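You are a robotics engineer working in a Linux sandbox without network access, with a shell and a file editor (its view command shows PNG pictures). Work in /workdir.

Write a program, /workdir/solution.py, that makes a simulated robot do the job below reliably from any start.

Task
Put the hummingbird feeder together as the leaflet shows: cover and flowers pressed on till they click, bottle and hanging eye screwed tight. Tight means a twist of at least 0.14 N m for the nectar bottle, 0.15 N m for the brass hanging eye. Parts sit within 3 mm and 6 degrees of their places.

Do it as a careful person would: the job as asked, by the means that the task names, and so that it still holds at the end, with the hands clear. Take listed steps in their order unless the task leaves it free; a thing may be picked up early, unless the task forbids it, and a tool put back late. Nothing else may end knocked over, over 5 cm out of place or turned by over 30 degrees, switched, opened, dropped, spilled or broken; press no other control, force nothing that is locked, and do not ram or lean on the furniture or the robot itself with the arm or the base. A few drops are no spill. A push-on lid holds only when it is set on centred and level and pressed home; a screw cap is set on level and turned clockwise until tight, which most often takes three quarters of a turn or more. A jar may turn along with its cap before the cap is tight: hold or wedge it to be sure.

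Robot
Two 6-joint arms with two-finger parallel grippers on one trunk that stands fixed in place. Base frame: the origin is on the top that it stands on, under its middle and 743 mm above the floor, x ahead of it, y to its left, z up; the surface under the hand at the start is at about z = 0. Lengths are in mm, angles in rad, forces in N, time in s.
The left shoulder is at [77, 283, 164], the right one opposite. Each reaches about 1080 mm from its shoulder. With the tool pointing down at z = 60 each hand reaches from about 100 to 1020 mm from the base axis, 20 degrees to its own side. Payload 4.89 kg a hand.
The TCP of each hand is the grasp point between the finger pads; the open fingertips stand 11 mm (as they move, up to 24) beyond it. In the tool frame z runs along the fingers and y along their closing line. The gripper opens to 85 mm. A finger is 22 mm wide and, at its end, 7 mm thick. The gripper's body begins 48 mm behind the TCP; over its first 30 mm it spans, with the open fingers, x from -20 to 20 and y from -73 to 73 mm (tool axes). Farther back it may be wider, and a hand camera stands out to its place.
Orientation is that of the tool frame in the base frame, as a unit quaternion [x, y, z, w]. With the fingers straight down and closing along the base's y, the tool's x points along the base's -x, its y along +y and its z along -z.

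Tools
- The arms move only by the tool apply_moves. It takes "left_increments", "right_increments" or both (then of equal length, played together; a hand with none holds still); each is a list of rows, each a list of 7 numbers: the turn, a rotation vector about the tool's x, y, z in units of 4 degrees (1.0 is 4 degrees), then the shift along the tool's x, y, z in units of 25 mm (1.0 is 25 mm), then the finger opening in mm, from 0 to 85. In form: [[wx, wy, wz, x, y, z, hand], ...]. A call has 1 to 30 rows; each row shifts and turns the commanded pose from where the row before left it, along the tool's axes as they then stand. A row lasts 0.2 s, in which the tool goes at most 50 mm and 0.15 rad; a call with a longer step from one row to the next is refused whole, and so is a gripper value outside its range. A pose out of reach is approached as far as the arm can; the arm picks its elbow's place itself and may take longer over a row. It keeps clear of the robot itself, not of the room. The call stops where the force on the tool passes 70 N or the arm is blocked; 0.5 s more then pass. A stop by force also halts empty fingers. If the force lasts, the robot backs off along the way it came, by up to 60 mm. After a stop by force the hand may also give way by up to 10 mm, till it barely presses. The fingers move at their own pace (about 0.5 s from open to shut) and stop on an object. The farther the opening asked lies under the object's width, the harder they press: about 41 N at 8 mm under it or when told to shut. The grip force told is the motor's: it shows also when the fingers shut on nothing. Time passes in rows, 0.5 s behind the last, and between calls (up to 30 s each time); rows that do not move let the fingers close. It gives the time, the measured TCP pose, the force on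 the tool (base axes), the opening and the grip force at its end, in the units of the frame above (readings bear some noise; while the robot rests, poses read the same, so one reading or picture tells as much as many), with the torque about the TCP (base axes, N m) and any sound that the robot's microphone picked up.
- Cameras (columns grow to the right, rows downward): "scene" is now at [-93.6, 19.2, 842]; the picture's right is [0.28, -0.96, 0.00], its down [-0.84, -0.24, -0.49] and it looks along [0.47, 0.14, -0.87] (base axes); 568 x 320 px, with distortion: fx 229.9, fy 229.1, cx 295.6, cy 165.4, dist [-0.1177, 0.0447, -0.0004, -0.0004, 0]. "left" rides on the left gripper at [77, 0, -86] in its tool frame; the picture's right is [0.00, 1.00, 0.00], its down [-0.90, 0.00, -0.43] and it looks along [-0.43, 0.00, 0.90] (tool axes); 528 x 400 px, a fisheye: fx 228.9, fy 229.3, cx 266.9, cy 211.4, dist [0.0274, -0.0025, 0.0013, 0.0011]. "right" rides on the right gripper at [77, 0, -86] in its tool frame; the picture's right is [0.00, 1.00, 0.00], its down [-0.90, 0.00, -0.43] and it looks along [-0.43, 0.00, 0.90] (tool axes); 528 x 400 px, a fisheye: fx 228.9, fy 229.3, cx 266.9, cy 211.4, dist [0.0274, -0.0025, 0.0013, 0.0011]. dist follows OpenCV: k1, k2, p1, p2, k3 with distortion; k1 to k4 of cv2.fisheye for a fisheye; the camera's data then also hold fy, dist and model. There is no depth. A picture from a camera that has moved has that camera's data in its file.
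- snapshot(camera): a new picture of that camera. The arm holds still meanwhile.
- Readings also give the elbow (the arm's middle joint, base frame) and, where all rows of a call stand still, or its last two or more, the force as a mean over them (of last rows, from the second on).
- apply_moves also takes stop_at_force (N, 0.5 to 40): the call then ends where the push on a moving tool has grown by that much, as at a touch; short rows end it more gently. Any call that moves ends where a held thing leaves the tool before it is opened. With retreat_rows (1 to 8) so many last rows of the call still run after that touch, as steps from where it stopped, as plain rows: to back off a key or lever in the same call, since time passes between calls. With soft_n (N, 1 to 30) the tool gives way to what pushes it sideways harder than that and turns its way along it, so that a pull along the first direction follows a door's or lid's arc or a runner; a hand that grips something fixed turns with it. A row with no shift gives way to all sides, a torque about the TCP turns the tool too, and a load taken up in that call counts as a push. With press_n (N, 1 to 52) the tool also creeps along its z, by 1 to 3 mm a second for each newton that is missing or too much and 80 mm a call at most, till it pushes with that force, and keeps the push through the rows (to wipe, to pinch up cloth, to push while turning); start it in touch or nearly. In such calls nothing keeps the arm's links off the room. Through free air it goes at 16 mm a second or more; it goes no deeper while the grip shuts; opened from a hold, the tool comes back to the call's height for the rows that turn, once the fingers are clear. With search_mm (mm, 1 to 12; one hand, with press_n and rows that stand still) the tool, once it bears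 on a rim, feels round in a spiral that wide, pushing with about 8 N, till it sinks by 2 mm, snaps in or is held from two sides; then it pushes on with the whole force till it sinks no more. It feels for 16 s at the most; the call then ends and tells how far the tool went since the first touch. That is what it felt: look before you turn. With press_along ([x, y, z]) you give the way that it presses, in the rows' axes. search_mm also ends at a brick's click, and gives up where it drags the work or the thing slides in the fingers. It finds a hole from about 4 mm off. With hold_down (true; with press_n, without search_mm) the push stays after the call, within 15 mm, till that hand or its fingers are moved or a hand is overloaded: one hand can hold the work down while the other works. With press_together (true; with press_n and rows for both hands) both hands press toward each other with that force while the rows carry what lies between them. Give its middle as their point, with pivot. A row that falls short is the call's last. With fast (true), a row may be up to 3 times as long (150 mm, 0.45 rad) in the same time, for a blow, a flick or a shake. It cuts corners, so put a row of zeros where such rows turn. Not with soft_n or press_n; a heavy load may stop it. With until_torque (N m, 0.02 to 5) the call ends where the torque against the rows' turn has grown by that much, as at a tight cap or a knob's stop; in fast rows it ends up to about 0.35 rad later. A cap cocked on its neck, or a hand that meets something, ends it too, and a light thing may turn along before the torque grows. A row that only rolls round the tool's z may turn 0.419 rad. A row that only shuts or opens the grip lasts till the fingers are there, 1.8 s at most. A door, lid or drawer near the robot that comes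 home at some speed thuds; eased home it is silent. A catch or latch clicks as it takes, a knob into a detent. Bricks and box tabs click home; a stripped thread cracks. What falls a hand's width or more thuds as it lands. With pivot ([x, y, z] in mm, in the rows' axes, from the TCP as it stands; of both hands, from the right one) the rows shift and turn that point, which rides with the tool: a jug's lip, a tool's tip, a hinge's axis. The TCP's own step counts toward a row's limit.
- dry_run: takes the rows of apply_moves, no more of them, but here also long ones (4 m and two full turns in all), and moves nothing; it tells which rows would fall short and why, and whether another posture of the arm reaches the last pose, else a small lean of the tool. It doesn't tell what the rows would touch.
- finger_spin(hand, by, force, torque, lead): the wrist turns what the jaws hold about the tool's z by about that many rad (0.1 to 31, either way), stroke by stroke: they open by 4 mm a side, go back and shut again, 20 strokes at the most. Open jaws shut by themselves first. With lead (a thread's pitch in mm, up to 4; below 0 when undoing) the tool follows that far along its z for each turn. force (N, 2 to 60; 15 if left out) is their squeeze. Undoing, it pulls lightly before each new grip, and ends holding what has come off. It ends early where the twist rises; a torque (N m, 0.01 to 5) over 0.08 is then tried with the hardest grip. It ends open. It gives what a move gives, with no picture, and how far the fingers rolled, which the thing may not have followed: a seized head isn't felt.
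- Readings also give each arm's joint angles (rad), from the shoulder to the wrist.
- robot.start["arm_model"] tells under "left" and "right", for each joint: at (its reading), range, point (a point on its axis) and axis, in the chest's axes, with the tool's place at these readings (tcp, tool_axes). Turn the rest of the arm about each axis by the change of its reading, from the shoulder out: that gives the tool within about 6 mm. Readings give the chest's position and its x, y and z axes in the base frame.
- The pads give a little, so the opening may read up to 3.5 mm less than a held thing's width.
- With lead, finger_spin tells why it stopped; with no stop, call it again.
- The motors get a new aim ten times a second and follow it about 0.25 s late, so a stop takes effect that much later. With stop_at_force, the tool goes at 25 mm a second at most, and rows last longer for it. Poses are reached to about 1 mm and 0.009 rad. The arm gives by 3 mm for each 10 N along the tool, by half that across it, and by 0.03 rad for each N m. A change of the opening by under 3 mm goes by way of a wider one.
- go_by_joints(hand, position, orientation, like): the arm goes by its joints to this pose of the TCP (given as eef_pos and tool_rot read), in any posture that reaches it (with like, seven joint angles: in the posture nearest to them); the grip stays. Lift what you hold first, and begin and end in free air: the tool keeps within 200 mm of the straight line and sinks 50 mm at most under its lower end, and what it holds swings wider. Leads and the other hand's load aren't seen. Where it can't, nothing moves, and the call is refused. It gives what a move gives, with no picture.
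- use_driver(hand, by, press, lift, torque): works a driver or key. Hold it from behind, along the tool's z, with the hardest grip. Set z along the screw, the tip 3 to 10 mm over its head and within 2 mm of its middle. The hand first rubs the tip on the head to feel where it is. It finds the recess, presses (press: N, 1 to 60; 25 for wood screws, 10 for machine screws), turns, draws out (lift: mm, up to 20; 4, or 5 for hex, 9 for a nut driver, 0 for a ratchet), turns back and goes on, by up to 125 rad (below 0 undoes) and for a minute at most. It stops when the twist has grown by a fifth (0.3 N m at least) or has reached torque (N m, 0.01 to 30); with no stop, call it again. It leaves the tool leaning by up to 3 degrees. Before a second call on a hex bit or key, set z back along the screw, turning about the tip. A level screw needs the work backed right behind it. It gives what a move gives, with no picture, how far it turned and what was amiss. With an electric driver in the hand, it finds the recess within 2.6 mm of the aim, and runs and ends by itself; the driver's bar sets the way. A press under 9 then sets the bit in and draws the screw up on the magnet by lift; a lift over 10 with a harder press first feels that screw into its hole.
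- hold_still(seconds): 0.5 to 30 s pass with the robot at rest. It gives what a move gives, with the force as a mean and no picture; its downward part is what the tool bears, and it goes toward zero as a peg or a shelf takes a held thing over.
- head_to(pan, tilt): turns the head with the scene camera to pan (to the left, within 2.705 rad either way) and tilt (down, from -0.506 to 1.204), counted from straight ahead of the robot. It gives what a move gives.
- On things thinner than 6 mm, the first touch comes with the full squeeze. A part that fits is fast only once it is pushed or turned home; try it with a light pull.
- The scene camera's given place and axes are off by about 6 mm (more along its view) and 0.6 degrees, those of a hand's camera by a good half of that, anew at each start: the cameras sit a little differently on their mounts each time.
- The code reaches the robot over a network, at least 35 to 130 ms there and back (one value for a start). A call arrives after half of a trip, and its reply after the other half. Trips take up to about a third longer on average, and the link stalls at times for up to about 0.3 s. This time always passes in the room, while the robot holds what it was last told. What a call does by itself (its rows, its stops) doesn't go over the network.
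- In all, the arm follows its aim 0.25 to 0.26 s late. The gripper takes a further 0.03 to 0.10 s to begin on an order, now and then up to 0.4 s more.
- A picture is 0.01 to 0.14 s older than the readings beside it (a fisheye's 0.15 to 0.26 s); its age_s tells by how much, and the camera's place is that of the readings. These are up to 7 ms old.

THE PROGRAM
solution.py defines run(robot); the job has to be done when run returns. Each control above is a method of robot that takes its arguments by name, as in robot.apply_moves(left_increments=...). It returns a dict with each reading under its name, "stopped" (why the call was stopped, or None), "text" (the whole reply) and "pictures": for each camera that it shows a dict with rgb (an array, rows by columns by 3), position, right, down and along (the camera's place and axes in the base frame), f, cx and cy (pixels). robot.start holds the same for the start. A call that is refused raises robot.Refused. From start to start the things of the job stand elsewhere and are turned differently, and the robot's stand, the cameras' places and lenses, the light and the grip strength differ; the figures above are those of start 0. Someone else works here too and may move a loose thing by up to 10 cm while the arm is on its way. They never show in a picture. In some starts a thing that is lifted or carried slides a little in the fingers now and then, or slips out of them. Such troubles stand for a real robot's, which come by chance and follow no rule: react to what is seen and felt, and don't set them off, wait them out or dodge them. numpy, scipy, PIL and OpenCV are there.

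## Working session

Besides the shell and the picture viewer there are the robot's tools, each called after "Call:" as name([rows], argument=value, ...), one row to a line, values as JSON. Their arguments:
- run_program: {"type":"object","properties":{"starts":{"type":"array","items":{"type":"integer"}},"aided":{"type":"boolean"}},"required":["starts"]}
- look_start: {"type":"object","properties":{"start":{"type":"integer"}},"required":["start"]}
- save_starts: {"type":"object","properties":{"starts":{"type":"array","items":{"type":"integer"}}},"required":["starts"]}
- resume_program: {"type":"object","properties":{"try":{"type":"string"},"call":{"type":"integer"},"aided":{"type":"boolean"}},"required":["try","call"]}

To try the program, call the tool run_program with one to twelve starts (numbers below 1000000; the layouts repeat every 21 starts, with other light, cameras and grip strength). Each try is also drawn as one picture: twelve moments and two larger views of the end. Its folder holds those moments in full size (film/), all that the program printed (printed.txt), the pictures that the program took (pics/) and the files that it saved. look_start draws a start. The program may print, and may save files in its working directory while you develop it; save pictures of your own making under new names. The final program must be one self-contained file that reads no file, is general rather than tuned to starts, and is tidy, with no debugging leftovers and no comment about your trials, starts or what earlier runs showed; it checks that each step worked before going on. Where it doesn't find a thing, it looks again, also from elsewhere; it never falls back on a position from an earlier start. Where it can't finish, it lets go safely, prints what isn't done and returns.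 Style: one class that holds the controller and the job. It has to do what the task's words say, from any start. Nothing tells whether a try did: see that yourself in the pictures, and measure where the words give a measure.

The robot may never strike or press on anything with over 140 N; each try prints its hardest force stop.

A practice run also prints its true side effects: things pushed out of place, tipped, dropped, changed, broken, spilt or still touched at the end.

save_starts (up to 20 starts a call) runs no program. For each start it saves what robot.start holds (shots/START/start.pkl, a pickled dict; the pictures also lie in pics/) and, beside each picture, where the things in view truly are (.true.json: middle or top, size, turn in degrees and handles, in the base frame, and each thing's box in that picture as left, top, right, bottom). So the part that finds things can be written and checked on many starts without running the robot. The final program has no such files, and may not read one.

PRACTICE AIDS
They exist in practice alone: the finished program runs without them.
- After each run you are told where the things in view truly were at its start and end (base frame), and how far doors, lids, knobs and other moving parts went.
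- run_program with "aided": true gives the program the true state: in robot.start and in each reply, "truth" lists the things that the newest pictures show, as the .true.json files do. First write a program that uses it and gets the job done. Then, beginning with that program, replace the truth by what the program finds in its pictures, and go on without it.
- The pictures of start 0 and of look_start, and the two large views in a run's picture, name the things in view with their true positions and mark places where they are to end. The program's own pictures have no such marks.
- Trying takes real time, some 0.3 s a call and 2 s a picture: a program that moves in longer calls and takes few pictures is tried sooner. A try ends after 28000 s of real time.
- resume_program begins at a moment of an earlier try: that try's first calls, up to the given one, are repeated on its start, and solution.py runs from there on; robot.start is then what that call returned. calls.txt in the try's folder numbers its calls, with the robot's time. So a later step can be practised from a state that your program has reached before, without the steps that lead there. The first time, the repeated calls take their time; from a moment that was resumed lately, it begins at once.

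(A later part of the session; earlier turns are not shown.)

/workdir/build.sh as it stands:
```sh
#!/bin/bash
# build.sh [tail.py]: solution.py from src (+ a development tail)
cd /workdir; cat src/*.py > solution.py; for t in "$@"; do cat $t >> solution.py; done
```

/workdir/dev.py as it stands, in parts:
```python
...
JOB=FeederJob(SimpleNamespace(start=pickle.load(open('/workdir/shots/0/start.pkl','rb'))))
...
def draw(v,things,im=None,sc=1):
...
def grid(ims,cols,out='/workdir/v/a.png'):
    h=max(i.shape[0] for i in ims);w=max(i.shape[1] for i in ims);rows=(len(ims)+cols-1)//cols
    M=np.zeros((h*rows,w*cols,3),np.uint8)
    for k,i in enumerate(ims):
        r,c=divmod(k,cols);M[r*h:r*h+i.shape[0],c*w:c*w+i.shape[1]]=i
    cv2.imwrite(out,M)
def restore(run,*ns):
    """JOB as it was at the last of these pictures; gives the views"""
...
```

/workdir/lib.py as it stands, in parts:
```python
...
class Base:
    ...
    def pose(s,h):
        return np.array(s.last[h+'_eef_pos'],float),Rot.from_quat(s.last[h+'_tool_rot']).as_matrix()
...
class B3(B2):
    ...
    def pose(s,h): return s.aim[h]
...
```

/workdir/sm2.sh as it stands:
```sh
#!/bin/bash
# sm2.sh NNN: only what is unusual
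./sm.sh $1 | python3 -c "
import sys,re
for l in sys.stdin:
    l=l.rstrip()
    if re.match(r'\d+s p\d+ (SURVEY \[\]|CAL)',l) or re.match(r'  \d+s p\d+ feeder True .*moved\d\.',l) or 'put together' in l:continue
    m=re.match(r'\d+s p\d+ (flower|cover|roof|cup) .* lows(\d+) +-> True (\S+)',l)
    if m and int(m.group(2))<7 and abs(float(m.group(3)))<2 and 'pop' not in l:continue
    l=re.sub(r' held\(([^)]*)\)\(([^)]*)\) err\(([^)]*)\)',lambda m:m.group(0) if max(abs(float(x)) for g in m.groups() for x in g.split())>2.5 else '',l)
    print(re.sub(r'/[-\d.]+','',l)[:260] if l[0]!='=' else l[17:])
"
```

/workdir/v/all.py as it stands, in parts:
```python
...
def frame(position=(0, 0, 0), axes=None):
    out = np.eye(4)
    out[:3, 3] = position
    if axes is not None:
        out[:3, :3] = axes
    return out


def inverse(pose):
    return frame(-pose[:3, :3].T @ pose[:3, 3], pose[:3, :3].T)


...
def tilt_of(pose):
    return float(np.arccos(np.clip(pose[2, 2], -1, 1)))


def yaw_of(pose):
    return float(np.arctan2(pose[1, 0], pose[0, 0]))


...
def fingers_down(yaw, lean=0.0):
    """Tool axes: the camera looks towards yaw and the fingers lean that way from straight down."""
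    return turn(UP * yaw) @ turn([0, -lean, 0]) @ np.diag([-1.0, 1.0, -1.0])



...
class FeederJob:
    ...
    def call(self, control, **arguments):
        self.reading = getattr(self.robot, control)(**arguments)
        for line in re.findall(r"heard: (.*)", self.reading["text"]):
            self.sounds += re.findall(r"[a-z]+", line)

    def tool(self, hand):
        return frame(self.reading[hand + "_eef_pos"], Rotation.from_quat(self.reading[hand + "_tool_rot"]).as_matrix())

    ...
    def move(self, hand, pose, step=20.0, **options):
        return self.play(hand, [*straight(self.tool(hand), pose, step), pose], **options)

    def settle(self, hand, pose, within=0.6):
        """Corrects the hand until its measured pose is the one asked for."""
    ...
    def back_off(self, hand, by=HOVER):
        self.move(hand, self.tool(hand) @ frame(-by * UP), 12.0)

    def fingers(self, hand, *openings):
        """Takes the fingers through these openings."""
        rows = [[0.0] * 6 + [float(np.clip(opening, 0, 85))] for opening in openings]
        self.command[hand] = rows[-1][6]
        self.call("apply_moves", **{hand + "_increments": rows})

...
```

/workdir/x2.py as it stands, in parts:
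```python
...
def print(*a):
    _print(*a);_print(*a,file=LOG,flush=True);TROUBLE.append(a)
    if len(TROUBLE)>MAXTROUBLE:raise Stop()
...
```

Call:
run_program(starts=[63,66,69,71,74,75,78,79,80,83,89,85], aided=true)

```text
start 63: the program ran to its end; ended at 809 s after 387 calls; force stops 0; side effects: none; picture: runs/038_start63/film.png
truly, at the start (base frame, mm): nectar dish middle [300.0, 100.0, 15.0], turned -178.0 degrees; copper rain roof middle [276.0, 480.0, 18.0], turned -10.0 degrees; ant moat cup middle [151.0, 200.0, 14.0], turned -59.0 degrees; feeder cover middle [296.0, 288.0, 14.0], turned -81.0 degrees; feeding flower middle [166.0, 84.0, 10.0], turned 171.0 degrees; feeding flower middle [379.0, -200.0, 10.0], turned -152.0 degrees; feeding flower middle [211.0, -217.0, 10.0], turned 135.0 degrees; feeding flower middle [172.0, 0.0, 10.0], turned 2.0 degrees; nectar bottle middle [524.0, -1.0, 96.0], turned 149.0 degrees; brass hanging eye middle [452.0, 306.0, 23.0], turned 78.0 degrees; leaflet middle [613.0, 370.0, 133.0], turned -98.0 degrees; drying block middle [305.0, -115.0, 10.0], turned -90.0 degrees
truly, at the end (base frame, mm): nectar dish middle [297.0, 92.0, 15.0], turned 97.0 degrees; copper rain roof middle [297.0, 92.0, 174.0], turned -98.0 degrees; ant moat cup middle [296.0, 92.0, 205.0], turned -133.0 degrees; feeder cover middle [297.0, 92.0, 37.0], turned -174.0 degrees; feeding flower middle [251.0, 87.0, 36.0], turned 57.0 degrees; feeding flower middle [302.0, 46.0, 36.0], turned 168.0 degrees; feeding flower middle [292.0, 138.0, 36.0], turned 67.0 degrees; feeding flower middle [343.0, 97.0, 36.0], turned -81.0 degrees; nectar bottle middle [297.0, 92.0, 130.0], turned -130.0 degrees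; brass hanging eye middle [297.0, 92.0, 242.0], turned 122.0 degrees
Trying again: the hanging eye is not home yet
The feeder is put together.

start 66: the program ran to its end; ended at 769 s after 366 calls; force stops 0; side effects: none; picture: runs/038_start66/film.png
truly, at the start (base frame, mm): nectar dish middle [330.0, 32.0, 15.0], turned 3.0 degrees; copper rain roof middle [299.0, 527.0, 18.0], turned -56.0 degrees; ant moat cup middle [247.0, 348.0, 14.0], turned -88.0 degrees; feeder cover middle [136.0, 231.0, 14.0], turned -84.0 degrees; feeding flower middle [372.0, 163.0, 10.0], turned 178.0 degrees; feeding flower middle [176.0, 45.0, 10.0], turned 141.0 degrees; feeding flower middle [152.0, 106.0, 10.0], turned -40.0 degrees; feeding flower middle [148.0, -35.0, 10.0], turned -62.0 degrees; nectar bottle middle [221.0, -193.0, 96.0], turned 52.0 degrees; brass hanging eye middle [389.0, 242.0, 23.0], turned -149.0 degrees; leaflet middle [611.0, 308.0, 133.0], turned -97.0 degrees; drying block middle [308.0, -186.0, 10.0], turned -113.0 degrees
truly, at the end (base frame, mm): nectar dish middle [330.0, 29.0, 15.0], turned -23.0 degrees; copper rain roof middle [329.0, 29.0, 174.0], turned -169.0 degrees; ant moat cup middle [330.0, 29.0, 205.0], turned -129.0 degrees; feeder cover middle [330.0, 29.0, 37.0], turned -112.0 degrees; feeding flower middle [287.0, 47.0, 36.0], turned 155.0 degrees; feeding flower middle [312.0, -13.0, 36.0], turned 89.0 degrees; feeding flower middle [347.0, 72.0, 36.0], turned -94.0 degrees; feeding flower middle [372.0, 12.0, 36.0], turned -174.0 degrees; nectar bottle middle [330.0, 29.0, 130.0], turned -150.0 degrees; brass hanging eye middle [330.0, 29.0, 242.0], turned -33.0 degrees
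Trying again: the rain roof slipped out of the fingers
The feeder is put together.

start 69: the program ran to its end; ended at 739 s after 357 calls; force stops 0; side effects: none; picture: runs/038_start69/film.png
truly, at the start (base frame, mm): nectar dish middle [364.0, 110.0, 15.0], turned -78.0 degrees; copper rain roof middle [206.0, 526.0, 18.0], turned 104.0 degrees; ant moat cup middle [274.0, 286.0, 14.0], turned -104.0 degrees; feeder cover middle [437.0, 369.0, 14.0], turned -166.0 degrees; feeding flower middle [209.0, 241.0, 10.0], turned -107.0 degrees; feeding flower middle [202.0, -103.0, 10.0], turned 71.0 degrees; feeding flower middle [419.0, -78.0, 10.0], turned 133.0 degrees; feeding flower middle [399.0, -138.0, 10.0], turned 84.0 degrees; nectar bottle middle [156.0, 108.0, 96.0], turned -128.0 degrees; brass hanging eye middle [191.0, 183.0, 23.0], turned -167.0 degrees; leaflet middle [669.0, 291.0, 133.0], turned -81.0 degrees; drying block middle [305.0, -115.0, 10.0], turned -90.0 degrees
truly, at the end (base frame, mm): nectar dish middle [366.0, 102.0, 15.0], turned -115.0 degrees; copper rain roof middle [366.0, 102.0, 174.0], turned -98.0 degrees; ant moat cup middle [367.0, 102.0, 205.0], turned -152.0 degrees; feeder cover middle [366.0, 103.0, 37.0], turned 155.0 degrees; feeding flower middle [324.0, 122.0, 36.0], turned -146.0 degrees; feeding flower middle [347.0, 61.0, 36.0], turned 60.0 degrees; feeding flower middle [408.0, 83.0, 36.0], turned 109.0 degrees; feeding flower middle [385.0, 144.0, 36.0], turned 90.0 degrees; nectar bottle middle [366.0, 103.0, 130.0], turned -35.0 degrees; brass hanging eye middle [366.0, 102.0, 242.0], turned -40.0 degrees
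The feeder is put together.

start 71: the program ran to its end; ended at 802 s after 369 calls; force stops 0; side effects: none; picture: runs/038_start71/film.png
truly, at the start (base frame, mm): nectar dish middle [318.0, 42.0, 15.0], turned -85.0 degrees; copper rain roof middle [284.0, 527.0, 18.0], turned 143.0 degrees; ant moat cup middle [104.0, 223.0, 14.0], turned -161.0 degrees; feeder cover middle [387.0, 241.0, 14.0], turned -158.0 degrees; feeding flower middle [162.0, -204.0, 10.0], turned -109.0 degrees; feeding flower middle [164.0, -50.0, 10.0], turned -133.0 degrees; feeding flower middle [175.0, -127.0, 10.0], turned 43.0 degrees; feeding flower middle [388.0, -133.0, 10.0], turned -156.0 degrees; nectar bottle middle [420.0, -218.0, 96.0], turned 71.0 degrees; brass hanging eye middle [211.0, 280.0, 23.0], turned -90.0 degrees; leaflet middle [634.0, 317.0, 133.0], turned -86.0 degrees; drying block middle [305.0, -165.0, 10.0], turned -90.0 degrees
truly, at the end (base frame, mm): nectar dish middle [308.0, 42.0, 15.0], turned -128.0 degrees; copper rain roof middle [308.0, 43.0, 174.0], turned 11.0 degrees; ant moat cup middle [309.0, 44.0, 205.0], turned 143.0 degrees; feeder cover middle [308.0, 43.0, 37.0], turned 142.0 degrees; feeding flower middle [280.0, 6.0, 36.0], turned 153.0 degrees; feeding flower middle [336.0, 79.0, 36.0], turned 145.0 degrees; feeding flower middle [272.0, 71.0, 36.0], turned 21.0 degrees; feeding flower middle [345.0, 15.0, 36.0], turned -163.0 degrees; nectar bottle middle [308.0, 43.0, 130.0], turned -149.0 degrees; brass hanging eye middle [308.0, 43.0, 242.0], turned -38.0 degrees
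Trying again: no way to the feeding flower
Trying again: the nectar bottle is not home yet
The feeder is put together.

start 74: the program ran to its end; ended at 854 s after 422 calls; force stops 0; side effects: none; picture: runs/038_start74/film.png
truly, at the start (base frame, mm): nectar dish middle [281.0, 91.0, 15.0], turned -90.0 degrees; copper rain roof middle [380.0, 576.0, 18.0], turned 56.0 degrees; ant moat cup middle [171.0, 373.0, 14.0], turned 123.0 degrees; feeder cover middle [345.0, 317.0, 14.0], turned -101.0 degrees; feeding flower middle [448.0, 66.0, 10.0], turned 65.0 degrees; feeding flower middle [222.0, -172.0, 10.0], turned 166.0 degrees; feeding flower middle [352.0, -91.0, 10.0], turned 14.0 degrees; feeding flower middle [172.0, -50.0, 10.0], turned -90.0 degrees; nectar bottle middle [500.0, -128.0, 96.0], turned -80.0 degrees; brass hanging eye middle [103.0, 226.0, 23.0], turned 138.0 degrees; leaflet middle [630.0, 403.0, 133.0], turned -97.0 degrees; drying block middle [417.0, -127.0, 10.0], turned -110.0 degrees
truly, at the end (base frame, mm): nectar dish middle [289.0, 94.0, 15.0], turned -142.0 degrees; copper rain roof middle [290.0, 93.0, 174.0], turned -64.0 degrees; ant moat cup middle [290.0, 93.0, 205.0], turned 62.0 degrees; feeder cover middle [290.0, 94.0, 37.0], turned -145.0 degrees; feeding flower middle [327.0, 120.0, 36.0], turned 25.0 degrees; feeding flower middle [316.0, 56.0, 36.0], turned 141.0 degrees; feeding flower middle [263.0, 131.0, 36.0], turned 5.0 degrees; feeding flower middle [252.0, 67.0, 36.0], turned -176.0 degrees; nectar bottle middle [290.0, 94.0, 130.0], turned 34.0 degrees; brass hanging eye middle [289.0, 94.0, 242.0], turned 139.0 degrees
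Trying again: the nectar bottle is not home yet
The feeder is put together.

start 75: the program ran to its end; ended at 795 s after 400 calls; force stops 0; side effects: none; picture: runs/038_start75/film.png
truly, at the start (base frame, mm): nectar dish middle [225.0, 140.0, 15.0], turned -6.0 degrees; copper rain roof middle [259.0, 588.0, 18.0], turned 156.0 degrees; ant moat cup middle [431.0, 563.0, 14.0], turned 116.0 degrees; feeder cover middle [301.0, 333.0, 14.0], turned -103.0 degrees; feeding flower middle [204.0, -31.0, 10.0], turned 92.0 degrees; feeding flower middle [293.0, -192.0, 10.0], turned -113.0 degrees; feeding flower middle [425.0, -60.0, 10.0], turned -158.0 degrees; feeding flower middle [204.0, -93.0, 10.0], turned 168.0 degrees; nectar bottle middle [373.0, 87.0, 96.0], turned -164.0 degrees; brass hanging eye middle [509.0, 181.0, 23.0], turned 84.0 degrees; leaflet middle [642.0, 438.0, 133.0], turned -84.0 degrees; drying block middle [305.0, -65.0, 10.0], turned -90.0 degrees
truly, at the end (base frame, mm): nectar dish middle [221.0, 144.0, 15.0], turned -36.0 degrees; copper rain roof middle [221.0, 145.0, 174.0], turned 45.0 degrees; ant moat cup middle [221.0, 145.0, 205.0], turned 36.0 degrees; feeder cover middle [221.0, 145.0, 37.0], turned -126.0 degrees; feeding flower middle [193.0, 108.0, 36.0], turned 70.0 degrees; feeding flower middle [184.0, 172.0, 36.0], turned -120.0 degrees; feeding flower middle [258.0, 117.0, 36.0], turned -178.0 degrees; feeding flower middle [248.0, 182.0, 36.0], turned 162.0 degrees; nectar bottle middle [221.0, 145.0, 130.0], turned -35.0 degrees; brass hanging eye middle [220.0, 145.0, 242.0], turned 179.0 degrees
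Trying again: the hanging eye is not home yet
The feeder is put together.

start 78: the program ran to its end; ended at 724 s after 343 calls; force stops 0; side effects: none; picture: runs/038_start78/film.png
truly, at the start (base frame, mm): nectar dish middle [260.0, 30.0, 15.0], turned 142.0 degrees; copper rain roof middle [-163.0, -289.0, 18.0], turned 141.0 degrees; ant moat cup middle [233.0, -179.0, 14.0], turned 33.0 degrees; feeder cover middle [78.0, -121.0, 14.0], turned 45.0 degrees; feeding flower middle [525.0, 138.0, 10.0], turned 14.0 degrees; feeding flower middle [319.0, 206.0, 10.0], turned 98.0 degrees; feeding flower middle [361.0, 251.0, 10.0], turned 118.0 degrees; feeding flower middle [298.0, 274.0, 10.0], turned 75.0 degrees; nectar bottle middle [422.0, -68.0, 96.0], turned 32.0 degrees; brass hanging eye middle [107.0, -11.0, 23.0], turned 148.0 degrees; drying block middle [407.0, 189.0, 10.0], turned 44.0 degrees
truly, at the end (base frame, mm): nectar dish middle [256.0, 30.0, 15.0], turned 105.0 degrees; copper rain roof middle [256.0, 30.0, 174.0], turned 82.0 degrees; ant moat cup middle [257.0, 30.0, 205.0], turned 42.0 degrees; feeder cover middle [256.0, 30.0, 37.0], turned 14.0 degrees; feeding flower middle [268.0, -15.0, 36.0], turned -62.0 degrees; feeding flower middle [245.0, 74.0, 36.0], turned 23.0 degrees; feeding flower middle [301.0, 41.0, 36.0], turned 60.0 degrees; feeding flower middle [212.0, 18.0, 36.0], turned 7.0 degrees; nectar bottle middle [256.0, 30.0, 130.0], turned 167.0 degrees; brass hanging eye middle [257.0, 29.0, 242.0], turned -9.0 degrees
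Trying again: the fingers did not shut on the ant moat cup
The feeder is put together.

start 79: the program ran to its end; ended at 853 s after 411 calls; force stops 0; side effects: none; picture: runs/038_start79/film.png
truly, at the start (base frame, mm): nectar dish middle [271.0, 154.0, 15.0], turned 94.0 degrees; copper rain roof middle [242.0, 495.0, 18.0], turned 87.0 degrees; ant moat cup middle [473.0, 290.0, 14.0], turned 101.0 degrees; feeder cover middle [305.0, 340.0, 14.0], turned -90.0 degrees; feeding flower middle [434.0, 163.0, 10.0], turned 140.0 degrees; feeding flower middle [258.0, -159.0, 12.0], turned 134.0 degrees; feeding flower middle [434.0, 110.0, 10.0], turned -39.0 degrees; feeding flower middle [170.0, -74.0, 10.0], turned 26.0 degrees; nectar bottle middle [456.0, -64.0, 96.0], turned 101.0 degrees; brass hanging eye middle [126.0, 260.0, 23.0], turned -140.0 degrees; leaflet middle [657.0, 361.0, 133.0], turned -86.0 degrees; drying block middle [335.0, -59.0, 10.0], turned -96.0 degrees
truly, at the end (base frame, mm): nectar dish middle [271.0, 155.0, 15.0], turned 60.0 degrees; copper rain roof middle [270.0, 155.0, 174.0], turned -97.0 degrees; ant moat cup middle [270.0, 155.0, 205.0], turned 87.0 degrees; feeder cover middle [270.0, 155.0, 37.0], turned -120.0 degrees; feeding flower middle [310.0, 132.0, 36.0], turned 111.0 degrees; feeding flower middle [248.0, 115.0, 36.0], turned 137.0 degrees; feeding flower middle [293.0, 195.0, 36.0], turned -54.0 degrees; feeding flower middle [231.0, 178.0, 36.0], turned 27.0 degrees; nectar bottle middle [270.0, 155.0, 130.0], turned -131.0 degrees; brass hanging eye middle [271.0, 155.0, 242.0], turned -11.0 degrees
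Trying again: the nectar bottle is not home yet
The feeder is put together.

start 80: the program ran to its end; ended at 870 s after 398 calls; force stops 0; side effects: none; picture: runs/038_start80/film.png
truly, at the start (base frame, mm): nectar dish middle [302.0, 158.0, 15.0], turned 87.0 degrees; copper rain roof middle [210.0, 519.0, 18.0], turned 4.0 degrees; ant moat cup middle [122.0, 187.0, 14.0], turned 113.0 degrees; feeder cover middle [305.0, 341.0, 14.0], turned 84.0 degrees; feeding flower middle [323.0, -192.0, 10.0], turned 43.0 degrees; feeding flower middle [420.0, -23.0, 10.0], turned -159.0 degrees; feeding flower middle [202.0, -183.0, 10.0], turned -62.0 degrees; feeding flower middle [205.0, -63.0, 10.0], turned -54.0 degrees; nectar bottle middle [454.0, 169.0, 96.0], turned 53.0 degrees; brass hanging eye middle [329.0, 480.0, 23.0], turned -139.0 degrees; leaflet middle [587.0, 459.0, 133.0], turned -96.0 degrees; drying block middle [305.0, -65.0, 10.0], turned -90.0 degrees
truly, at the end (base frame, mm): nectar dish middle [295.0, 155.0, 15.0], turned 41.0 degrees; copper rain roof middle [295.0, 155.0, 174.0], turned 158.0 degrees; ant moat cup middle [295.0, 156.0, 205.0], turned 60.0 degrees; feeder cover middle [295.0, 155.0, 37.0], turned 37.0 degrees; feeding flower middle [267.0, 192.0, 36.0], turned 35.0 degrees; feeding flower middle [331.0, 182.0, 36.0], turned 178.0 degrees; feeding flower middle [322.0, 118.0, 36.0], turned 19.0 degrees; feeding flower middle [258.0, 127.0, 36.0], turned -93.0 degrees; nectar bottle middle [295.0, 155.0, 130.0], turned 165.0 degrees; brass hanging eye middle [294.0, 155.0, 242.0], turned -129.0 degrees
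Trying again: the hanging eye is not home yet
Trying again: the hanging eye is not home yet
The feeder is put together.

start 83: the program ran to its end; ended at 655 s after 294 calls; force stops 0; side effects: none; picture: runs/038_start83/film.png
truly, at the start (base frame, mm): nectar dish middle [318.0, 149.0, 15.0], turned -100.0 degrees; copper rain roof middle [279.0, 582.0, 18.0], turned -77.0 degrees; ant moat cup middle [389.0, 306.0, 14.0], turned -155.0 degrees; feeder cover middle [113.0, 261.0, 14.0], turned 87.0 degrees; feeding flower middle [173.0, 96.0, 10.0], turned -49.0 degrees; feeding flower middle [457.0, 171.0, 10.0], turned 23.0 degrees; feeding flower middle [164.0, -46.0, 10.0], turned -107.0 degrees; feeding flower middle [426.0, -56.0, 10.0], turned -13.0 degrees; nectar bottle middle [182.0, -161.0, 96.0], turned 108.0 degrees; brass hanging eye middle [483.0, 305.0, 23.0], turned -36.0 degrees; leaflet middle [631.0, 373.0, 133.0], turned -89.0 degrees; drying block middle [305.0, -65.0, 10.0], turned -90.0 degrees
truly, at the end (base frame, mm): nectar dish middle [317.0, 151.0, 15.0], turned -110.0 degrees; copper rain roof middle [316.0, 152.0, 174.0], turned -177.0 degrees; ant moat cup middle [317.0, 152.0, 205.0], turned -130.0 degrees; feeder cover middle [317.0, 152.0, 37.0], turned 70.0 degrees; feeding flower middle [332.0, 195.0, 36.0], turned -68.0 degrees; feeding flower middle [301.0, 109.0, 36.0], turned 19.0 degrees; feeding flower middle [273.0, 167.0, 36.0], turned 174.0 degrees; feeding flower middle [360.0, 136.0, 36.0], turned -16.0 degrees; nectar bottle middle [317.0, 152.0, 130.0], turned -93.0 degrees; brass hanging eye middle [517.0, 297.0, 8.0], turned -129.0 degrees; leaflet middle [631.0, 373.0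, 133.0], turned -89.0 degrees; drying block middle [305.0, -65.0, 10.0], turned -90.0 degrees
Trying again: the fingers did not shut on the feeder cover
Trying again: the hanging eye slipped out of the fingers
Trying again: no room to grip the hanging eye
Trying again: no room to grip the hanging eye
Trying again: no room to grip the hanging eye
Trying again: no room to grip the hanging eye
Trying again: no room to grip the hanging eye
Trying again: no room to grip the hanging eye
capped

start 89: the program ran to its end; ended at 966 s after 475 calls; force stops 0; side effects: none; picture: runs/038_start89/film.png
truly, at the start (base frame, mm): nectar dish middle [267.0, 157.0, 15.0], turned -70.0 degrees; copper rain roof middle [367.0, 587.0, 18.0], turned -83.0 degrees; ant moat cup middle [200.0, 427.0, 14.0], turned -177.0 degrees; feeder cover middle [363.0, 381.0, 14.0], turned 28.0 degrees; feeding flower middle [411.0, -116.0, 10.0], turned 7.0 degrees; feeding flower middle [187.0, -75.0, 10.0], turned -118.0 degrees; feeding flower middle [338.0, -182.0, 10.0], turned -173.0 degrees; feeding flower middle [226.0, -149.0, 10.0], turned -147.0 degrees; nectar bottle middle [330.0, -65.0, 102.0], turned -90.0 degrees; brass hanging eye middle [149.0, 345.0, 23.0], turned -86.0 degrees; drying block middle [305.0, -65.0, 10.0], turned -90.0 degrees
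truly, at the end (base frame, mm): nectar dish middle [267.0, 160.0, 15.0], turned -105.0 degrees; copper rain roof middle [267.0, 160.0, 174.0], turned -179.0 degrees; ant moat cup middle [267.0, 160.0, 205.0], turned 146.0 degrees; feeder cover middle [267.0, 160.0, 37.0], turned -16.0 degrees; feeding flower middle [280.0, 204.0, 36.0], turned 5.0 degrees; feeding flower middle [311.0, 147.0, 36.0], turned -149.0 degrees; feeding flower middle [254.0, 116.0, 36.0], turned 155.0 degrees; feeding flower middle [223.0, 173.0, 36.0], turned -149.0 degrees; nectar bottle middle [267.0, 160.0, 130.0], turned 44.0 degrees; brass hanging eye middle [267.0, 160.0, 242.0], turned -32.0 degrees
Trying again: the nectar bottle is not home yet
Trying again: the hanging eye is not home yet
The feeder is put together.

start 85: the program ran to its end; ended at 819 s after 379 calls; force stops 0; side effects: none; picture: runs/038_start85/film.png
truly, at the start (base frame, mm): nectar dish middle [218.0, 139.0, 15.0], turned 179.0 degrees; copper rain roof middle [308.0, 609.0, 18.0], turned 80.0 degrees; ant moat cup middle [212.0, 277.0, 14.0], turned 3.0 degrees; feeder cover middle [306.0, 410.0, 14.0], turned -47.0 degrees; feeding flower middle [445.0, 243.0, 10.0], turned -92.0 degrees; feeding flower middle [186.0, -133.0, 10.0], turned 70.0 degrees; feeding flower middle [382.0, 113.0, 10.0], turned 125.0 degrees; feeding flower middle [376.0, -5.0, 12.0], turned 78.0 degrees; nectar bottle middle [459.0, -40.0, 96.0], turned 5.0 degrees; brass hanging eye middle [447.0, 461.0, 23.0], turned 96.0 degrees; drying block middle [297.0, -69.0, 10.0], turned -82.0 degrees
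truly, at the end (base frame, mm): nectar dish middle [217.0, 144.0, 15.0], turned 145.0 degrees; copper rain roof middle [218.0, 143.0, 174.0], turned -54.0 degrees; ant moat cup middle [218.0, 143.0, 205.0], turned -27.0 degrees; feeder cover middle [217.0, 143.0, 37.0], turned -127.0 degrees; feeding flower middle [254.0, 116.0, 36.0], turned -142.0 degrees; feeding flower middle [180.0, 171.0, 36.0], turned 47.0 degrees; feeding flower middle [189.0, 107.0, 36.0], turned 103.0 degrees; feeding flower middle [245.0, 180.0, 36.0], turned 97.0 degrees; nectar bottle middle [217.0, 143.0, 130.0], turned 155.0 degrees; brass hanging eye middle [217.0, 144.0, 242.0], turned 63.0 degrees
Trying again: the hanging eye is not home yet
The feeder is put together.
```

```bash
cd /workdir && ./sm2.sh 038
```

```text
038_start63
355s p40 bottle r w5.6 lean0 t0 lows2 .12 .11 .13 .14 .07 .02 .15 .20 .24 .20 -> True 0.0 @439
456s p46 roof r w23.8 lean11 t0 lows7  -> True -0.1 @505
608s p54 eye r w6.1 lean0 t0 dyaw0 ['pop'] lows3 .06 .08 .09 .14 .07 -> True 0.3 @755
  !! Trying again: the hanging eye is not home yet ['snap']
  776s p65 NOTE poke right 4 False
792s p66 eye r w6.1 lean0 lows0 .24 .28 .18 -> True -0.1 @803
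038_start66
325s p36 bottle r w5.6 lean0 t0 lows1 .17 .20 .22 .23 -> True 0.4 @403
457s p46 roof l w24.1 lean0
  460s p46 STOP stopped in row 8 (left hand): the held thing left the tool; the commanded pose is now the measured one
  !! Trying again: the rain roof slipped out of the fingers
609s p56 eye r w6.0 lean0 t0 dyaw0 lows2 .08 .07 .06 .07 .05 .11 .09 .11 .12 .09 .22 .19 .26 -> True -0.1 @763
038_start69
326s p36 bottle r w5.2 lean0 t0 lows1 .12 .13 .18 .25 .19 -> True 0.1 @398
581s p54 eye r w6.0 lean0 t0 dyaw0 lows3 .08 .03 .07 .02 .07 .14 .11 .15 .17 .20 .18 .20 .15 .21 -> True 0.6 @733
038_start71
  300s p36 DRY left hand would fall short: row 1 (row 1: the arm would meet the other arm; short by 15.0 mm and 0.017 rad; another posture of
  !! Trying again: no way to the feeding flower
370s p42 bottle r w5.5 lean0 t0 ['pop'] lows1  -> True 3.4 @418
  !! Trying again: the nectar bottle is not home yet ['snap']
  442s p46 NOTE poke right 4 False
462s p47 bottle r w5.6 lean0 lows0 .07 .17 .12 .25 .27 -> True 0.1 @500
648s p59 eye r w5.8 lean0 t0 dyaw0 lows2 .09 .08 .16 .16 .18 .19 .08 .12 .07 .07 .16 .22 .23 -> True -0.7 @796
038_start74
349s p40 cup l w48.1 lean34 t0 PUT cup (439.8 246.5 -0.0) tilt1
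389s p43 bottle r w5.9 lean0 t0 ['pop'] lows1  -> True 3.7 @439
  !! Trying again: the nectar bottle is not home yet ['snap']
  462s p47 NOTE poke right 4 False
477s p48 bottle r w5.6 lean0 lows0 .19 .15 .15 .21 .18 .22 -> True 0.4 @517
668s p60 eye r w6.0 lean0 t0 dyaw0 ['pop'] lows3 .00 .05 .10 .06 .08 .07 .10 .12 .07 .14 .20 .22 .17 .15 .17 .19 -> True 0.9 @824 ['snap']
  847s p71 NOTE poke right 4 False
038_start75
330s p36 bottle r w5.5 lean0 t0 lows1 .14 .13 .15 .04 .12 .06 .18 .20 .15 .21 .25 -> True 0.2 @406
  424s p42 feeder True (217.1 140.7) moved10.7 err(-5.9 0.7 -0.6) t0 dyaw0 rod(216.0 142.3)
580s p54 eye r w6.1 lean0 t0 dyaw-0 ['pop'] lows3  -> True 2.3 @625
  !! Trying again: the hanging eye is not home yet ['snap']
  645s p57 NOTE poke right 4 False
663s p58 eye r w5.8 lean0 lows0 .06 .04 .13 .11 .15 .14 .19 .26 .21 -> True -0.7 @788
038_start78
311s p34 eye r w5.8 lean34 t0 dyaw-0 PUT eye (371.0 -159.3 0.4) tilt0
348s p37 bottle r w5.5 lean0 t0 lows1 .11 .15 .19 .15 .14 .09 .11 .20 .24 .24 -> True 0.3 @430
  !! Trying again: the fingers did not shut on the ant moat cup
  513s p48 rec cup 1 True (182.2 -137.8 0.0) tilt0 moved66.3 err(0.2 0.2 0.0) t0
575s p53 eye r w6.0 lean0 t2 dyaw0 lows2 .04 .11 .11 .11 .14 .22 .19 .28 -> True -0.7 @717
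038_start79
282s p33 flower r w27.5 lean9 t85 PUT flower (225.2 -18.9 3.8) tilt32
325s p37 flower r w28.1 lean25 t52 PUT flower (450.5 106.8 1.0) tilt0
408s p44 bottle r w5.7 lean0 t0 ['pop'] lows1  -> True 3.6 @455
  !! Trying again: the nectar bottle is not home yet ['snap']
  475s p48 NOTE poke right 4 False
495s p49 bottle r w5.8 lean0 lows0 .16 .20 .19 .21 .19 .15 .21 -> True 0.2 @539
  555s p53 feeder True (262.4 156.8) moved13.2 err(-9.6 2.8 -0.6) t0 dyaw0 rod(262.5 157.5)
706s p65 eye r w5.9 lean0 t0 dyaw0 lows2 .03 .07 .04 .03 .12 .13 .18 .23 .23 -> True -0.7 @847
038_start80
321s p36 bottle r w5.5 lean0 t0 lows1 .21 .20 .20 -> True 0.1 @394
447s p46 roof l w23.9 lean11 t0 lows9  -> True -0.3 @508
610s p54 eye l w6.1 lean0 t0 dyaw0 ['pop'] lows2 .02 .05 .05 -> True 0.2 @745
  !! Trying again: the hanging eye is not home yet ['snap']
  770s p65 NOTE poke right 4 False
788s p66 eye l w5.7 lean0 ['pop'] lows0 .12 .12 .14 .09 .20 .18 .18 .22 .13 -> True 0.7 @805
  !! Trying again: the hanging eye is not home yet ['snap']
  831s p68 NOTE poke right 4 False
853s p69 eye l w6.1 lean0 lows0 .25 .20 .25 -> True 0.2 @864
038_start83
  !! Trying again: the fingers did not shut on the feeder cover
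  137s p18 rec cover 1 True (93.6 203.6 -0.0) tilt0 moved61.5 err(0.6 0.6 -0.6) t0 dyaw-0
342s p39 bottle r w5.9 lean0 t0 lows1 .15 .17 .22 .23 -> True 0.0 @414
587s p57 eye r w6.0 lean0
  !! Trying again: the hanging eye slipped out of the fingers
  597s p58 rec eye 1 True (499.3 310.9 13.6) tilt105 moved18.3 err(0.3 2.0 -0.1) t102 dyaw6
  !! Trying again: no room to grip the hanging eye
  !! Trying again: no room to grip the hanging eye
  !! Trying again: no room to grip the hanging eye
  !! Trying again: no room to grip the hanging eye
  !! Trying again: no room to grip the hanging eye
  !! Trying again: no room to grip the hanging eye
038_start85
202s p25 flower r w27.8 lean2 t85 PUT flower (396.8 135.0 3.9) tilt43
242s p29 flower r w27.5 lean25 t51 PUT flower (430.1 81.5 1.4) tilt0
387s p44 bottle r w5.6 lean0 t0 lows1 .13 .11 .17 .17 .22 .23 -> True 0.3 @461
624s p62 eye l w6.2 lean0 t0 dyaw-0 ['pop'] lows2 .04 -> True -0.6 @753
  !! Trying again: the hanging eye is not home yet ['snap']
  779s p73 NOTE poke right 4 False
797s p74 eye l w6.2 lean0 lows0 .10 .15 .10 .19 .21 .14 .20 .19 .21 -> True -1.7 @814
038_start89
362s p37 cup r w46.7 lean23 t0 PUT cup (269.7 377.4 0.6) tilt0
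401s p41 eye r w6.2 lean23 held(-1.2 -0.0 -3.9)(-0.1 0.3 -0.0) err(2.3 -2.2 3.4) t0 dyaw-0 PUT eye (460.3 46.7 4.1) tilt0
442s p44 bottle r w5.6 lean0 t0 ['pop'] lows2  -> True 1.5 @514
  !! Trying again: the nectar bottle is not home yet ['snap']
  534s p49 NOTE poke right 4 False
553s p50 bottle r w5.4 lean0 lows0 .17 .15 .18 .21 .20 .26 -> True 0.4 @583
767s p66 eye r w5.8 lean0 t0 dyaw1 ['pop'] lows2 .06 .08 .14 .12 .12 .12 .18 .19 .07 -> True -0.2 @906
  !! Trying again: the hanging eye is not home yet ['snap']
  929s p77 NOTE poke right 4 False
949s p78 eye r w5.8 lean0 lows0 .19 .22 .29 -> True -0.4 @960
```

```bash
cd /workdir && for s in 71 74 79 89 75 85 80 63; do echo == $s; grep -B4 -A1 "pop" runs/038_start$s/log.txt | cut -c1-130 | sed -E 's/ r[0-9]+ c[0-9]+//' | head -6; done; grep -n "" runs/038_start71/calls.txt | sed -n '/41[0-9]\.[0-9]/p' | head -8 | cut -c1-250
```

```text
== 71
382s p43 FEEL bottle (317.2 40.6 34.0)
390s p43   low f2.5 (316.9 39.6 40.8)  (0.8 1.1 -1.8)
396s p43   tw 5.43 roll-1.29 T-0.05 (315.4 39.8 37.9) (0.1 -1.6 -0.6) 
400s p43   tw 1.46 roll-2.75 T-0.05 (317.0 40.1 37.5) (-0.1 0.0 1.0) 
402s p43 HEARD ['pop']
406s p44  feeder True (316.9 40.5) moved0.3 err(-1.1 0.5 -0.6) t0 dyaw-0
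== 74
401s p44 FEEL bottle (282.3 90.7 34.0)
408s p44   low f2.5 (283.8 90.4 41.5)  (-0.5 -0.4 -1.4)
415s p44   tw 5.22 roll-1.52 T0.00 (283.8 90.8 38.2) (0.1 -0.2 0.3) 
418s p44   tw 1.23 roll-2.76 T-0.02 (283.1 90.0 37.8) (-1.1 -0.3 0.4) 
420s p44 HEARD ['pop']
424s p45  feeder True (284.0 89.4) moved2.1 err(1.0 0.4 -0.6) t0 dyaw1
== 79
419s p45 FEEL bottle (271.2 154.4 34.0)
426s p45   low f2.5 (271.9 155.6 42.5)  (-0.1 -0.2 -2.3)
432s p45   tw 5.24 roll-1.53 T-0.07 (272.1 155.4 38.7) (0.6 -0.1 0.9) 
435s p45   tw 1.22 roll-2.75 T-0.03 (271.6 155.2 38.0) (-0.1 -1.4 -0.4) 
437s p45 HEARD ['pop']
441s p46  feeder True (271.7 154.3) moved0.5 err(-0.3 0.3 -0.6) t0 dyaw1
== 89
480s p46  feeder True (268.3 157.0) moved1.1 err(-0.7 -1.0 -0.6) t0 dyaw0
486s p46   wb w23.1 roll2.75 (266.9 157.3 37.2) (-0.4 1.6 -0.1) T-0.02
493s p46   tw 5.50 roll-1.27 T-0.04 (268.8 156.4 35.2) (-2.1 0.8 -0.1) 
496s p46   tw 1.48 roll-2.76 T0.02 (267.9 156.5 34.2) (-0.9 -0.2 2.8) 
498s p46 HEARD ['pop']
502s p47  feeder True (267.9 157.1) moved0.4 err(-0.1 0.1 -1.6) t0 dyaw1
== 75
598s p55  feeder True (223.6 139.9) moved1.3 err(0.6 -0.1 -0.6) t0 dyaw1 rod(223.2 140.4)
600s p55 FEEL eye (223.2 140.4 219.5)
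606s p55   low f2.5 (225.5 140.5 226.0) stop (0.0 -0.1 0.6)
610s p55   low f2.5 (222.9 140.9 225.4) stop (-0.3 -1.5 -0.5)
616s p55 HEARD ['pop']
616s p55   low f2.5 (223.0 139.7 222.9) stop (-1.0 -0.8 0.7)
== 85
732s p70   wb w6 roll0.39 (217.8 139.9 220.9) (0.3 0.8 -0.9) T0.00
735s p70   tw 3.14 roll-0.93 T0.04 (216.7 140.5 221.2) (0.0 -0.3 -0.1) stop
740s p71  feeder True (217.4 141.5) moved2.3 err(1.4 -1.5 -0.6) t0 dyaw5 rod(217.5 142.8)
743s p71   wb w6.1 roll2.46 (217.0 142.6 220.5) (-2.0 -0.7 0.2) T-0.04
744s p71 HEARD ['pop']
744s p71   tw 0.06 roll2.40 T0.04 (217.7 143.3 220.4) (-1.3 2.6 5.2) 
== 80
726s p63  feeder True (296.3 154.9) moved2.0 err(-1.7 -1.1 -0.6) t0 dyaw3 rod(296.8 155.8)
733s p63   wb w5.7 roll2.52 (297.2 155.7 219.5) (1.7 2.2 0.0) T-0.03
734s p63   tw 0.06 roll2.46 T0.02 (296.7 154.9 219.5) (3.4 -1.9 4.2) 
735s p63   tw 0.06 roll2.40 T0.05 (297.2 154.9 219.4) (0.7 -1.6 4.5) 
736s p63 HEARD ['pop']
736s p63   tw 0.06 roll2.34 T0.05 (296.2 156.4 219.5) (0.2 0.0 5.4) 
== 63
743s p63   tw 0.06 roll2.20 T0.06 (297.8 92.8 220.5) (2.0 -2.0 4.6) 
744s p63   tw 0.06 roll2.14 T0.08 (296.6 92.9 220.4) (-0.4 0.4 4.5) 
745s p63   tw 0.06 roll2.08 T0.09 (297.2 93.7 220.5) (-3.6 0.3 4.2) 
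746s p63   tw 0.06 roll2.03 T0.14 (298.8 92.8 220.3) (1.1 1.5 2.9) 
747s p63 HEARD ['pop']
747s p63   tw 0.06 roll1.96 T0.07 (297.1 92.3 220.3) (-0.2 -2.9 5.1) 
189:189 411.5 s apply_moves
190:190 413.7 s apply_moves
191:191 418.0 s apply_moves
192:192 418.1 s snapshot
```

```bash
cd /workdir && sed -n '/GRIP eye/,$p' runs/038_start83/log.txt | cut -c1-150 | head -12; cat > t38.py <<'EOF'
exec(open('/workdir/dev.py').read())
V=restore('runs/038_start83',57,58,59,60)
for t in JOB.things:print(t.kind,t in JOB.feeder,t.pose[:3,3],round(np.degrees(tilt_of(t.pose))),round(np.degrees(yaw_of(t.pose))),t.pose[:3,2])
grid([draw(v,[(t.kind,t.pose) for t in JOB.things if t.kind in('eye','leaflet')],sc=2)[:700,100:1000] for v in V],2)
EOF
python3 t38.py; cat src/e_vision.py | sed -n '/^def resting/,/^def /p'
```

```text
587s r844 c266 p57 GRIP eye right w6.0 lean0 roll1.6 (-0.2 0.0 13.2)
Trying again: the hanging eye slipped out of the fingers
597s r856 c271 p58  rec eye 1 True (499.3 310.9 13.6) tilt105 moved18.3 err(0.3 2.0 -0.1) t102 dyaw6
600s r861 c273 p59  rec eye 2 True (500.0 311.3 13.6) tilt105 moved0.9 err(0.6 1.8 -0.1) t102 dyaw4
Trying again: no room to grip the hanging eye
611s r872 c276 p60  rec eye 1 True (499.5 312.2 13.6) tilt105 moved1.0 err(-0.2 2.1 -0.1) t102 dyaw2
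614s r877 c278 p61  rec eye 2 True (499.4 311.7 13.6) tilt105 moved0.5 err(-0.3 1.7 -0.1) t102 dyaw2
Trying again: no room to grip the hanging eye
622s r886 c280 p62  rec eye 1 True (500.5 311.5 13.6) tilt105 moved1.1 err(-0.6 -0.1 -0.1) t102 dyaw-3
628s r892 c282 p63  rec eye 2 True (499.6 312.0 13.6) tilt105 moved1.0 err(-0.1 2.0 -0.1) t102 dyaw2
Trying again: no room to grip the hanging eye
633s r900 c284 p64  rec eye 1 True (499.1 311.4 13.6) tilt105 moved0.7 err(-0.5 1.6 -0.1) t102 dyaw3
dish True [317.2  152.39  -0.  ] 0 71 [-0.  0.  1.]
leaflet False [636.72 383.41   0.  ] 0 -88 [0. 0. 1.]
block False [305.47 -65.86  -0.  ] 0 90 [ 0. -0.  1.]
cover True [317.2  152.39  23.  ] 0 71 [-0.  0.  1.]
roof True [316.69 152.82 156.  ] 0 -4 [-0.  0.  1.]
cup True [317.02 153.15 191.5 ] 0 116 [-0. -0.  1.]
flower True [302.25 108.89  25.  ] 0 86 [0. 0. 1.]
flower True [360.7  137.44  25.  ] 0 86 [0. 0. 1.]
bottle True [317.15 152.51  34.  ] 0 102 [-0.    0.01  1.  ]
flower True [273.7  167.34  25.  ] 0 11 [0. 0. 1.]
flower True [332.16 195.89  25.  ] 0 71 [0. 0. 1.]
eye False [500.04 311.33  13.58] 105 55 [ 0.79 -0.56 -0.26]
def resting(kind, place, tilt, bearing, floor=0.0):
    """Pose of a thing that rests on the floor with its patch over this place and its axis tipped towards a bearing."""
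    axes = turn(UP * bearing) @ turn([0, tilt, 0]) @ turn(UP * np.pi / 2)
    lowest = min((cloud @ axes[2]).min() for _, cloud in solids(kind))
    return frame([*(place[:2] - axes[:2, 2] * SHAPES[kind]["blob"][1]), floor - lowest], axes)


def candidates(kind, views, things, tilt=0.0, floor=0.0, wanted=lambda place: True):
```

View /workdir/v/a.png

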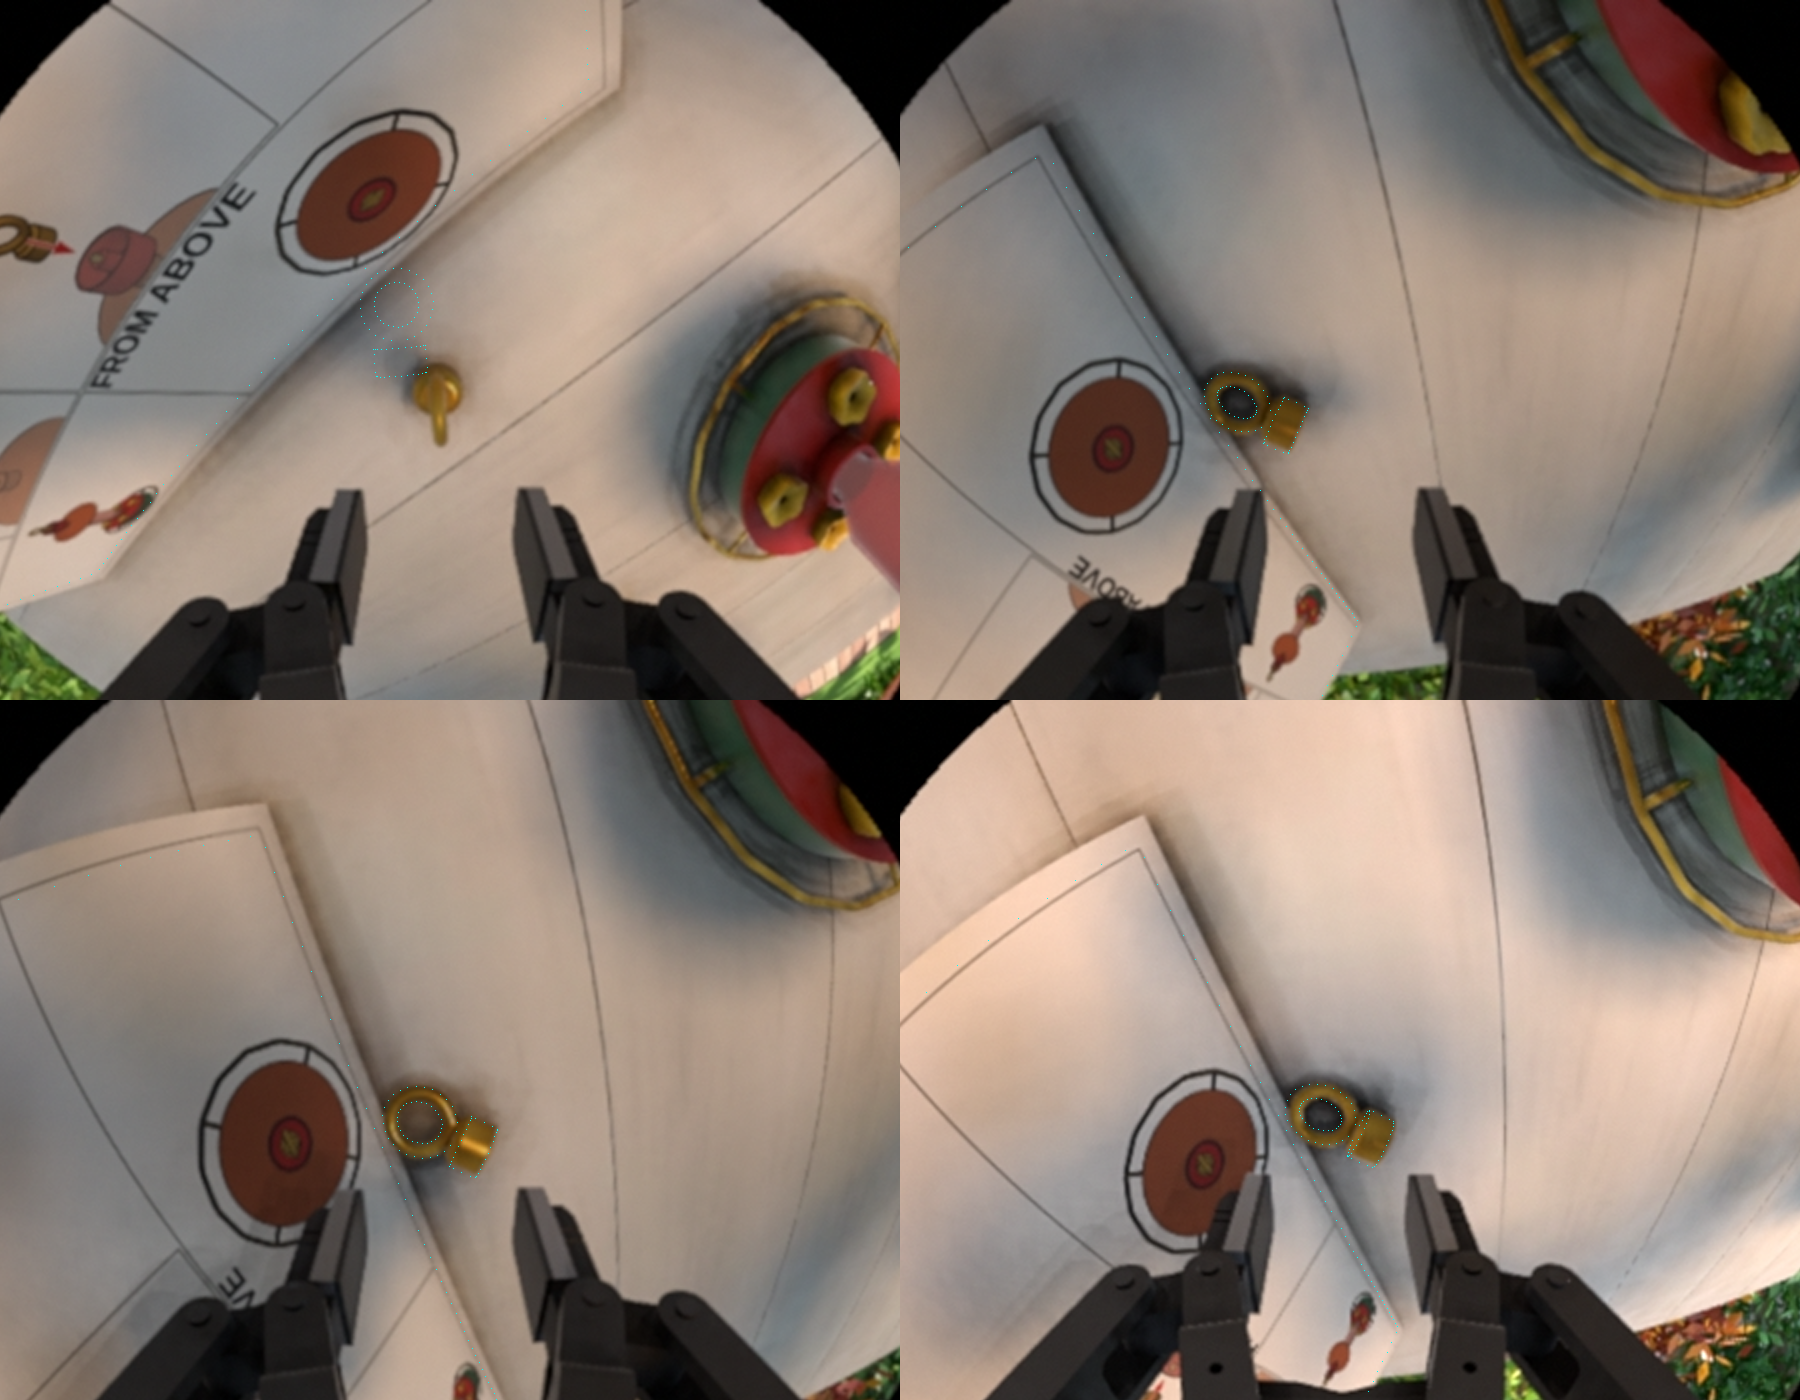

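```bash
cd /workdir && cat > x9.py <<'EOF'


np.set_printoptions(precision=2,suppress=True,linewidth=200)
class Dev(FeederJob):
    def series(self,name,h,gain,n=24,**kw):
        P=[];F=[];T0=self.tool(h);sign=1
        for k in range(n):
            T=self.tool(h);e=(inverse(T)@T0)[:3,3]*gain*[1,1,0]
            sign=1 if (k//6)%2==0 else -1
            rows=[[0,0,sign*.43,*(e/50),self.command[h]]]*2
            self.call('apply_moves',**{h+'_increments':[[float(x) for x in r] for r in rows]},**kw)
            T=self.tool(h);P.append([*(T-T0)[:3,3],*(T[:2,2]*1000)]);F.append(self.reading[h+'_wrist_force'])
        P=np.array(P);F=np.array(F)
        print(name,'mean',P.mean(0),'sd',P.std(0),'step',np.diff(P,axis=0).std(0),'max',abs(P[:,:2]).max().round(1),'F',F.mean(0),F.std(0))
    def run(self):
        h='right'
        for x,y in ((430,-250),):
            self.fingers(h,0)
            self.move(h,frame([x,y,290],fingers_down(0.)))
            self.move(h,frame([320,100,270],fingers_down(0.)));self.settle(h,frame([320,100,270],fingers_down(0.)))
            for g in (0,1,.5,0,1,.5):self.series(f'air g{g}',h,g)
            self.move(h,frame([320,100,290],fingers_down(0.)));self.move(h,frame([x,y,290],fingers_down(0.)))
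            self.move(h,frame([560,-300,290],fingers_down(0.)));self.move(h,frame([560,-300,45],fingers_down(0.)));self.move(h,frame([560,-300,15],fingers_down(0.)),1.,stop_at_force=3.)
            for g,kw in ((0,dict(press_n=4.)),(1,dict(press_n=4.)),(0,{}),(0,dict(press_n=4.,soft_n=1.)),(0,dict(press_n=4.)),(0,{})):self.series(f'table g{g} {kw}',h,g,**kw)
            self.back_off(h)
def run(robot):Dev(robot).run()
EOF
./build.sh x9.py
```

```text
(no output)
```

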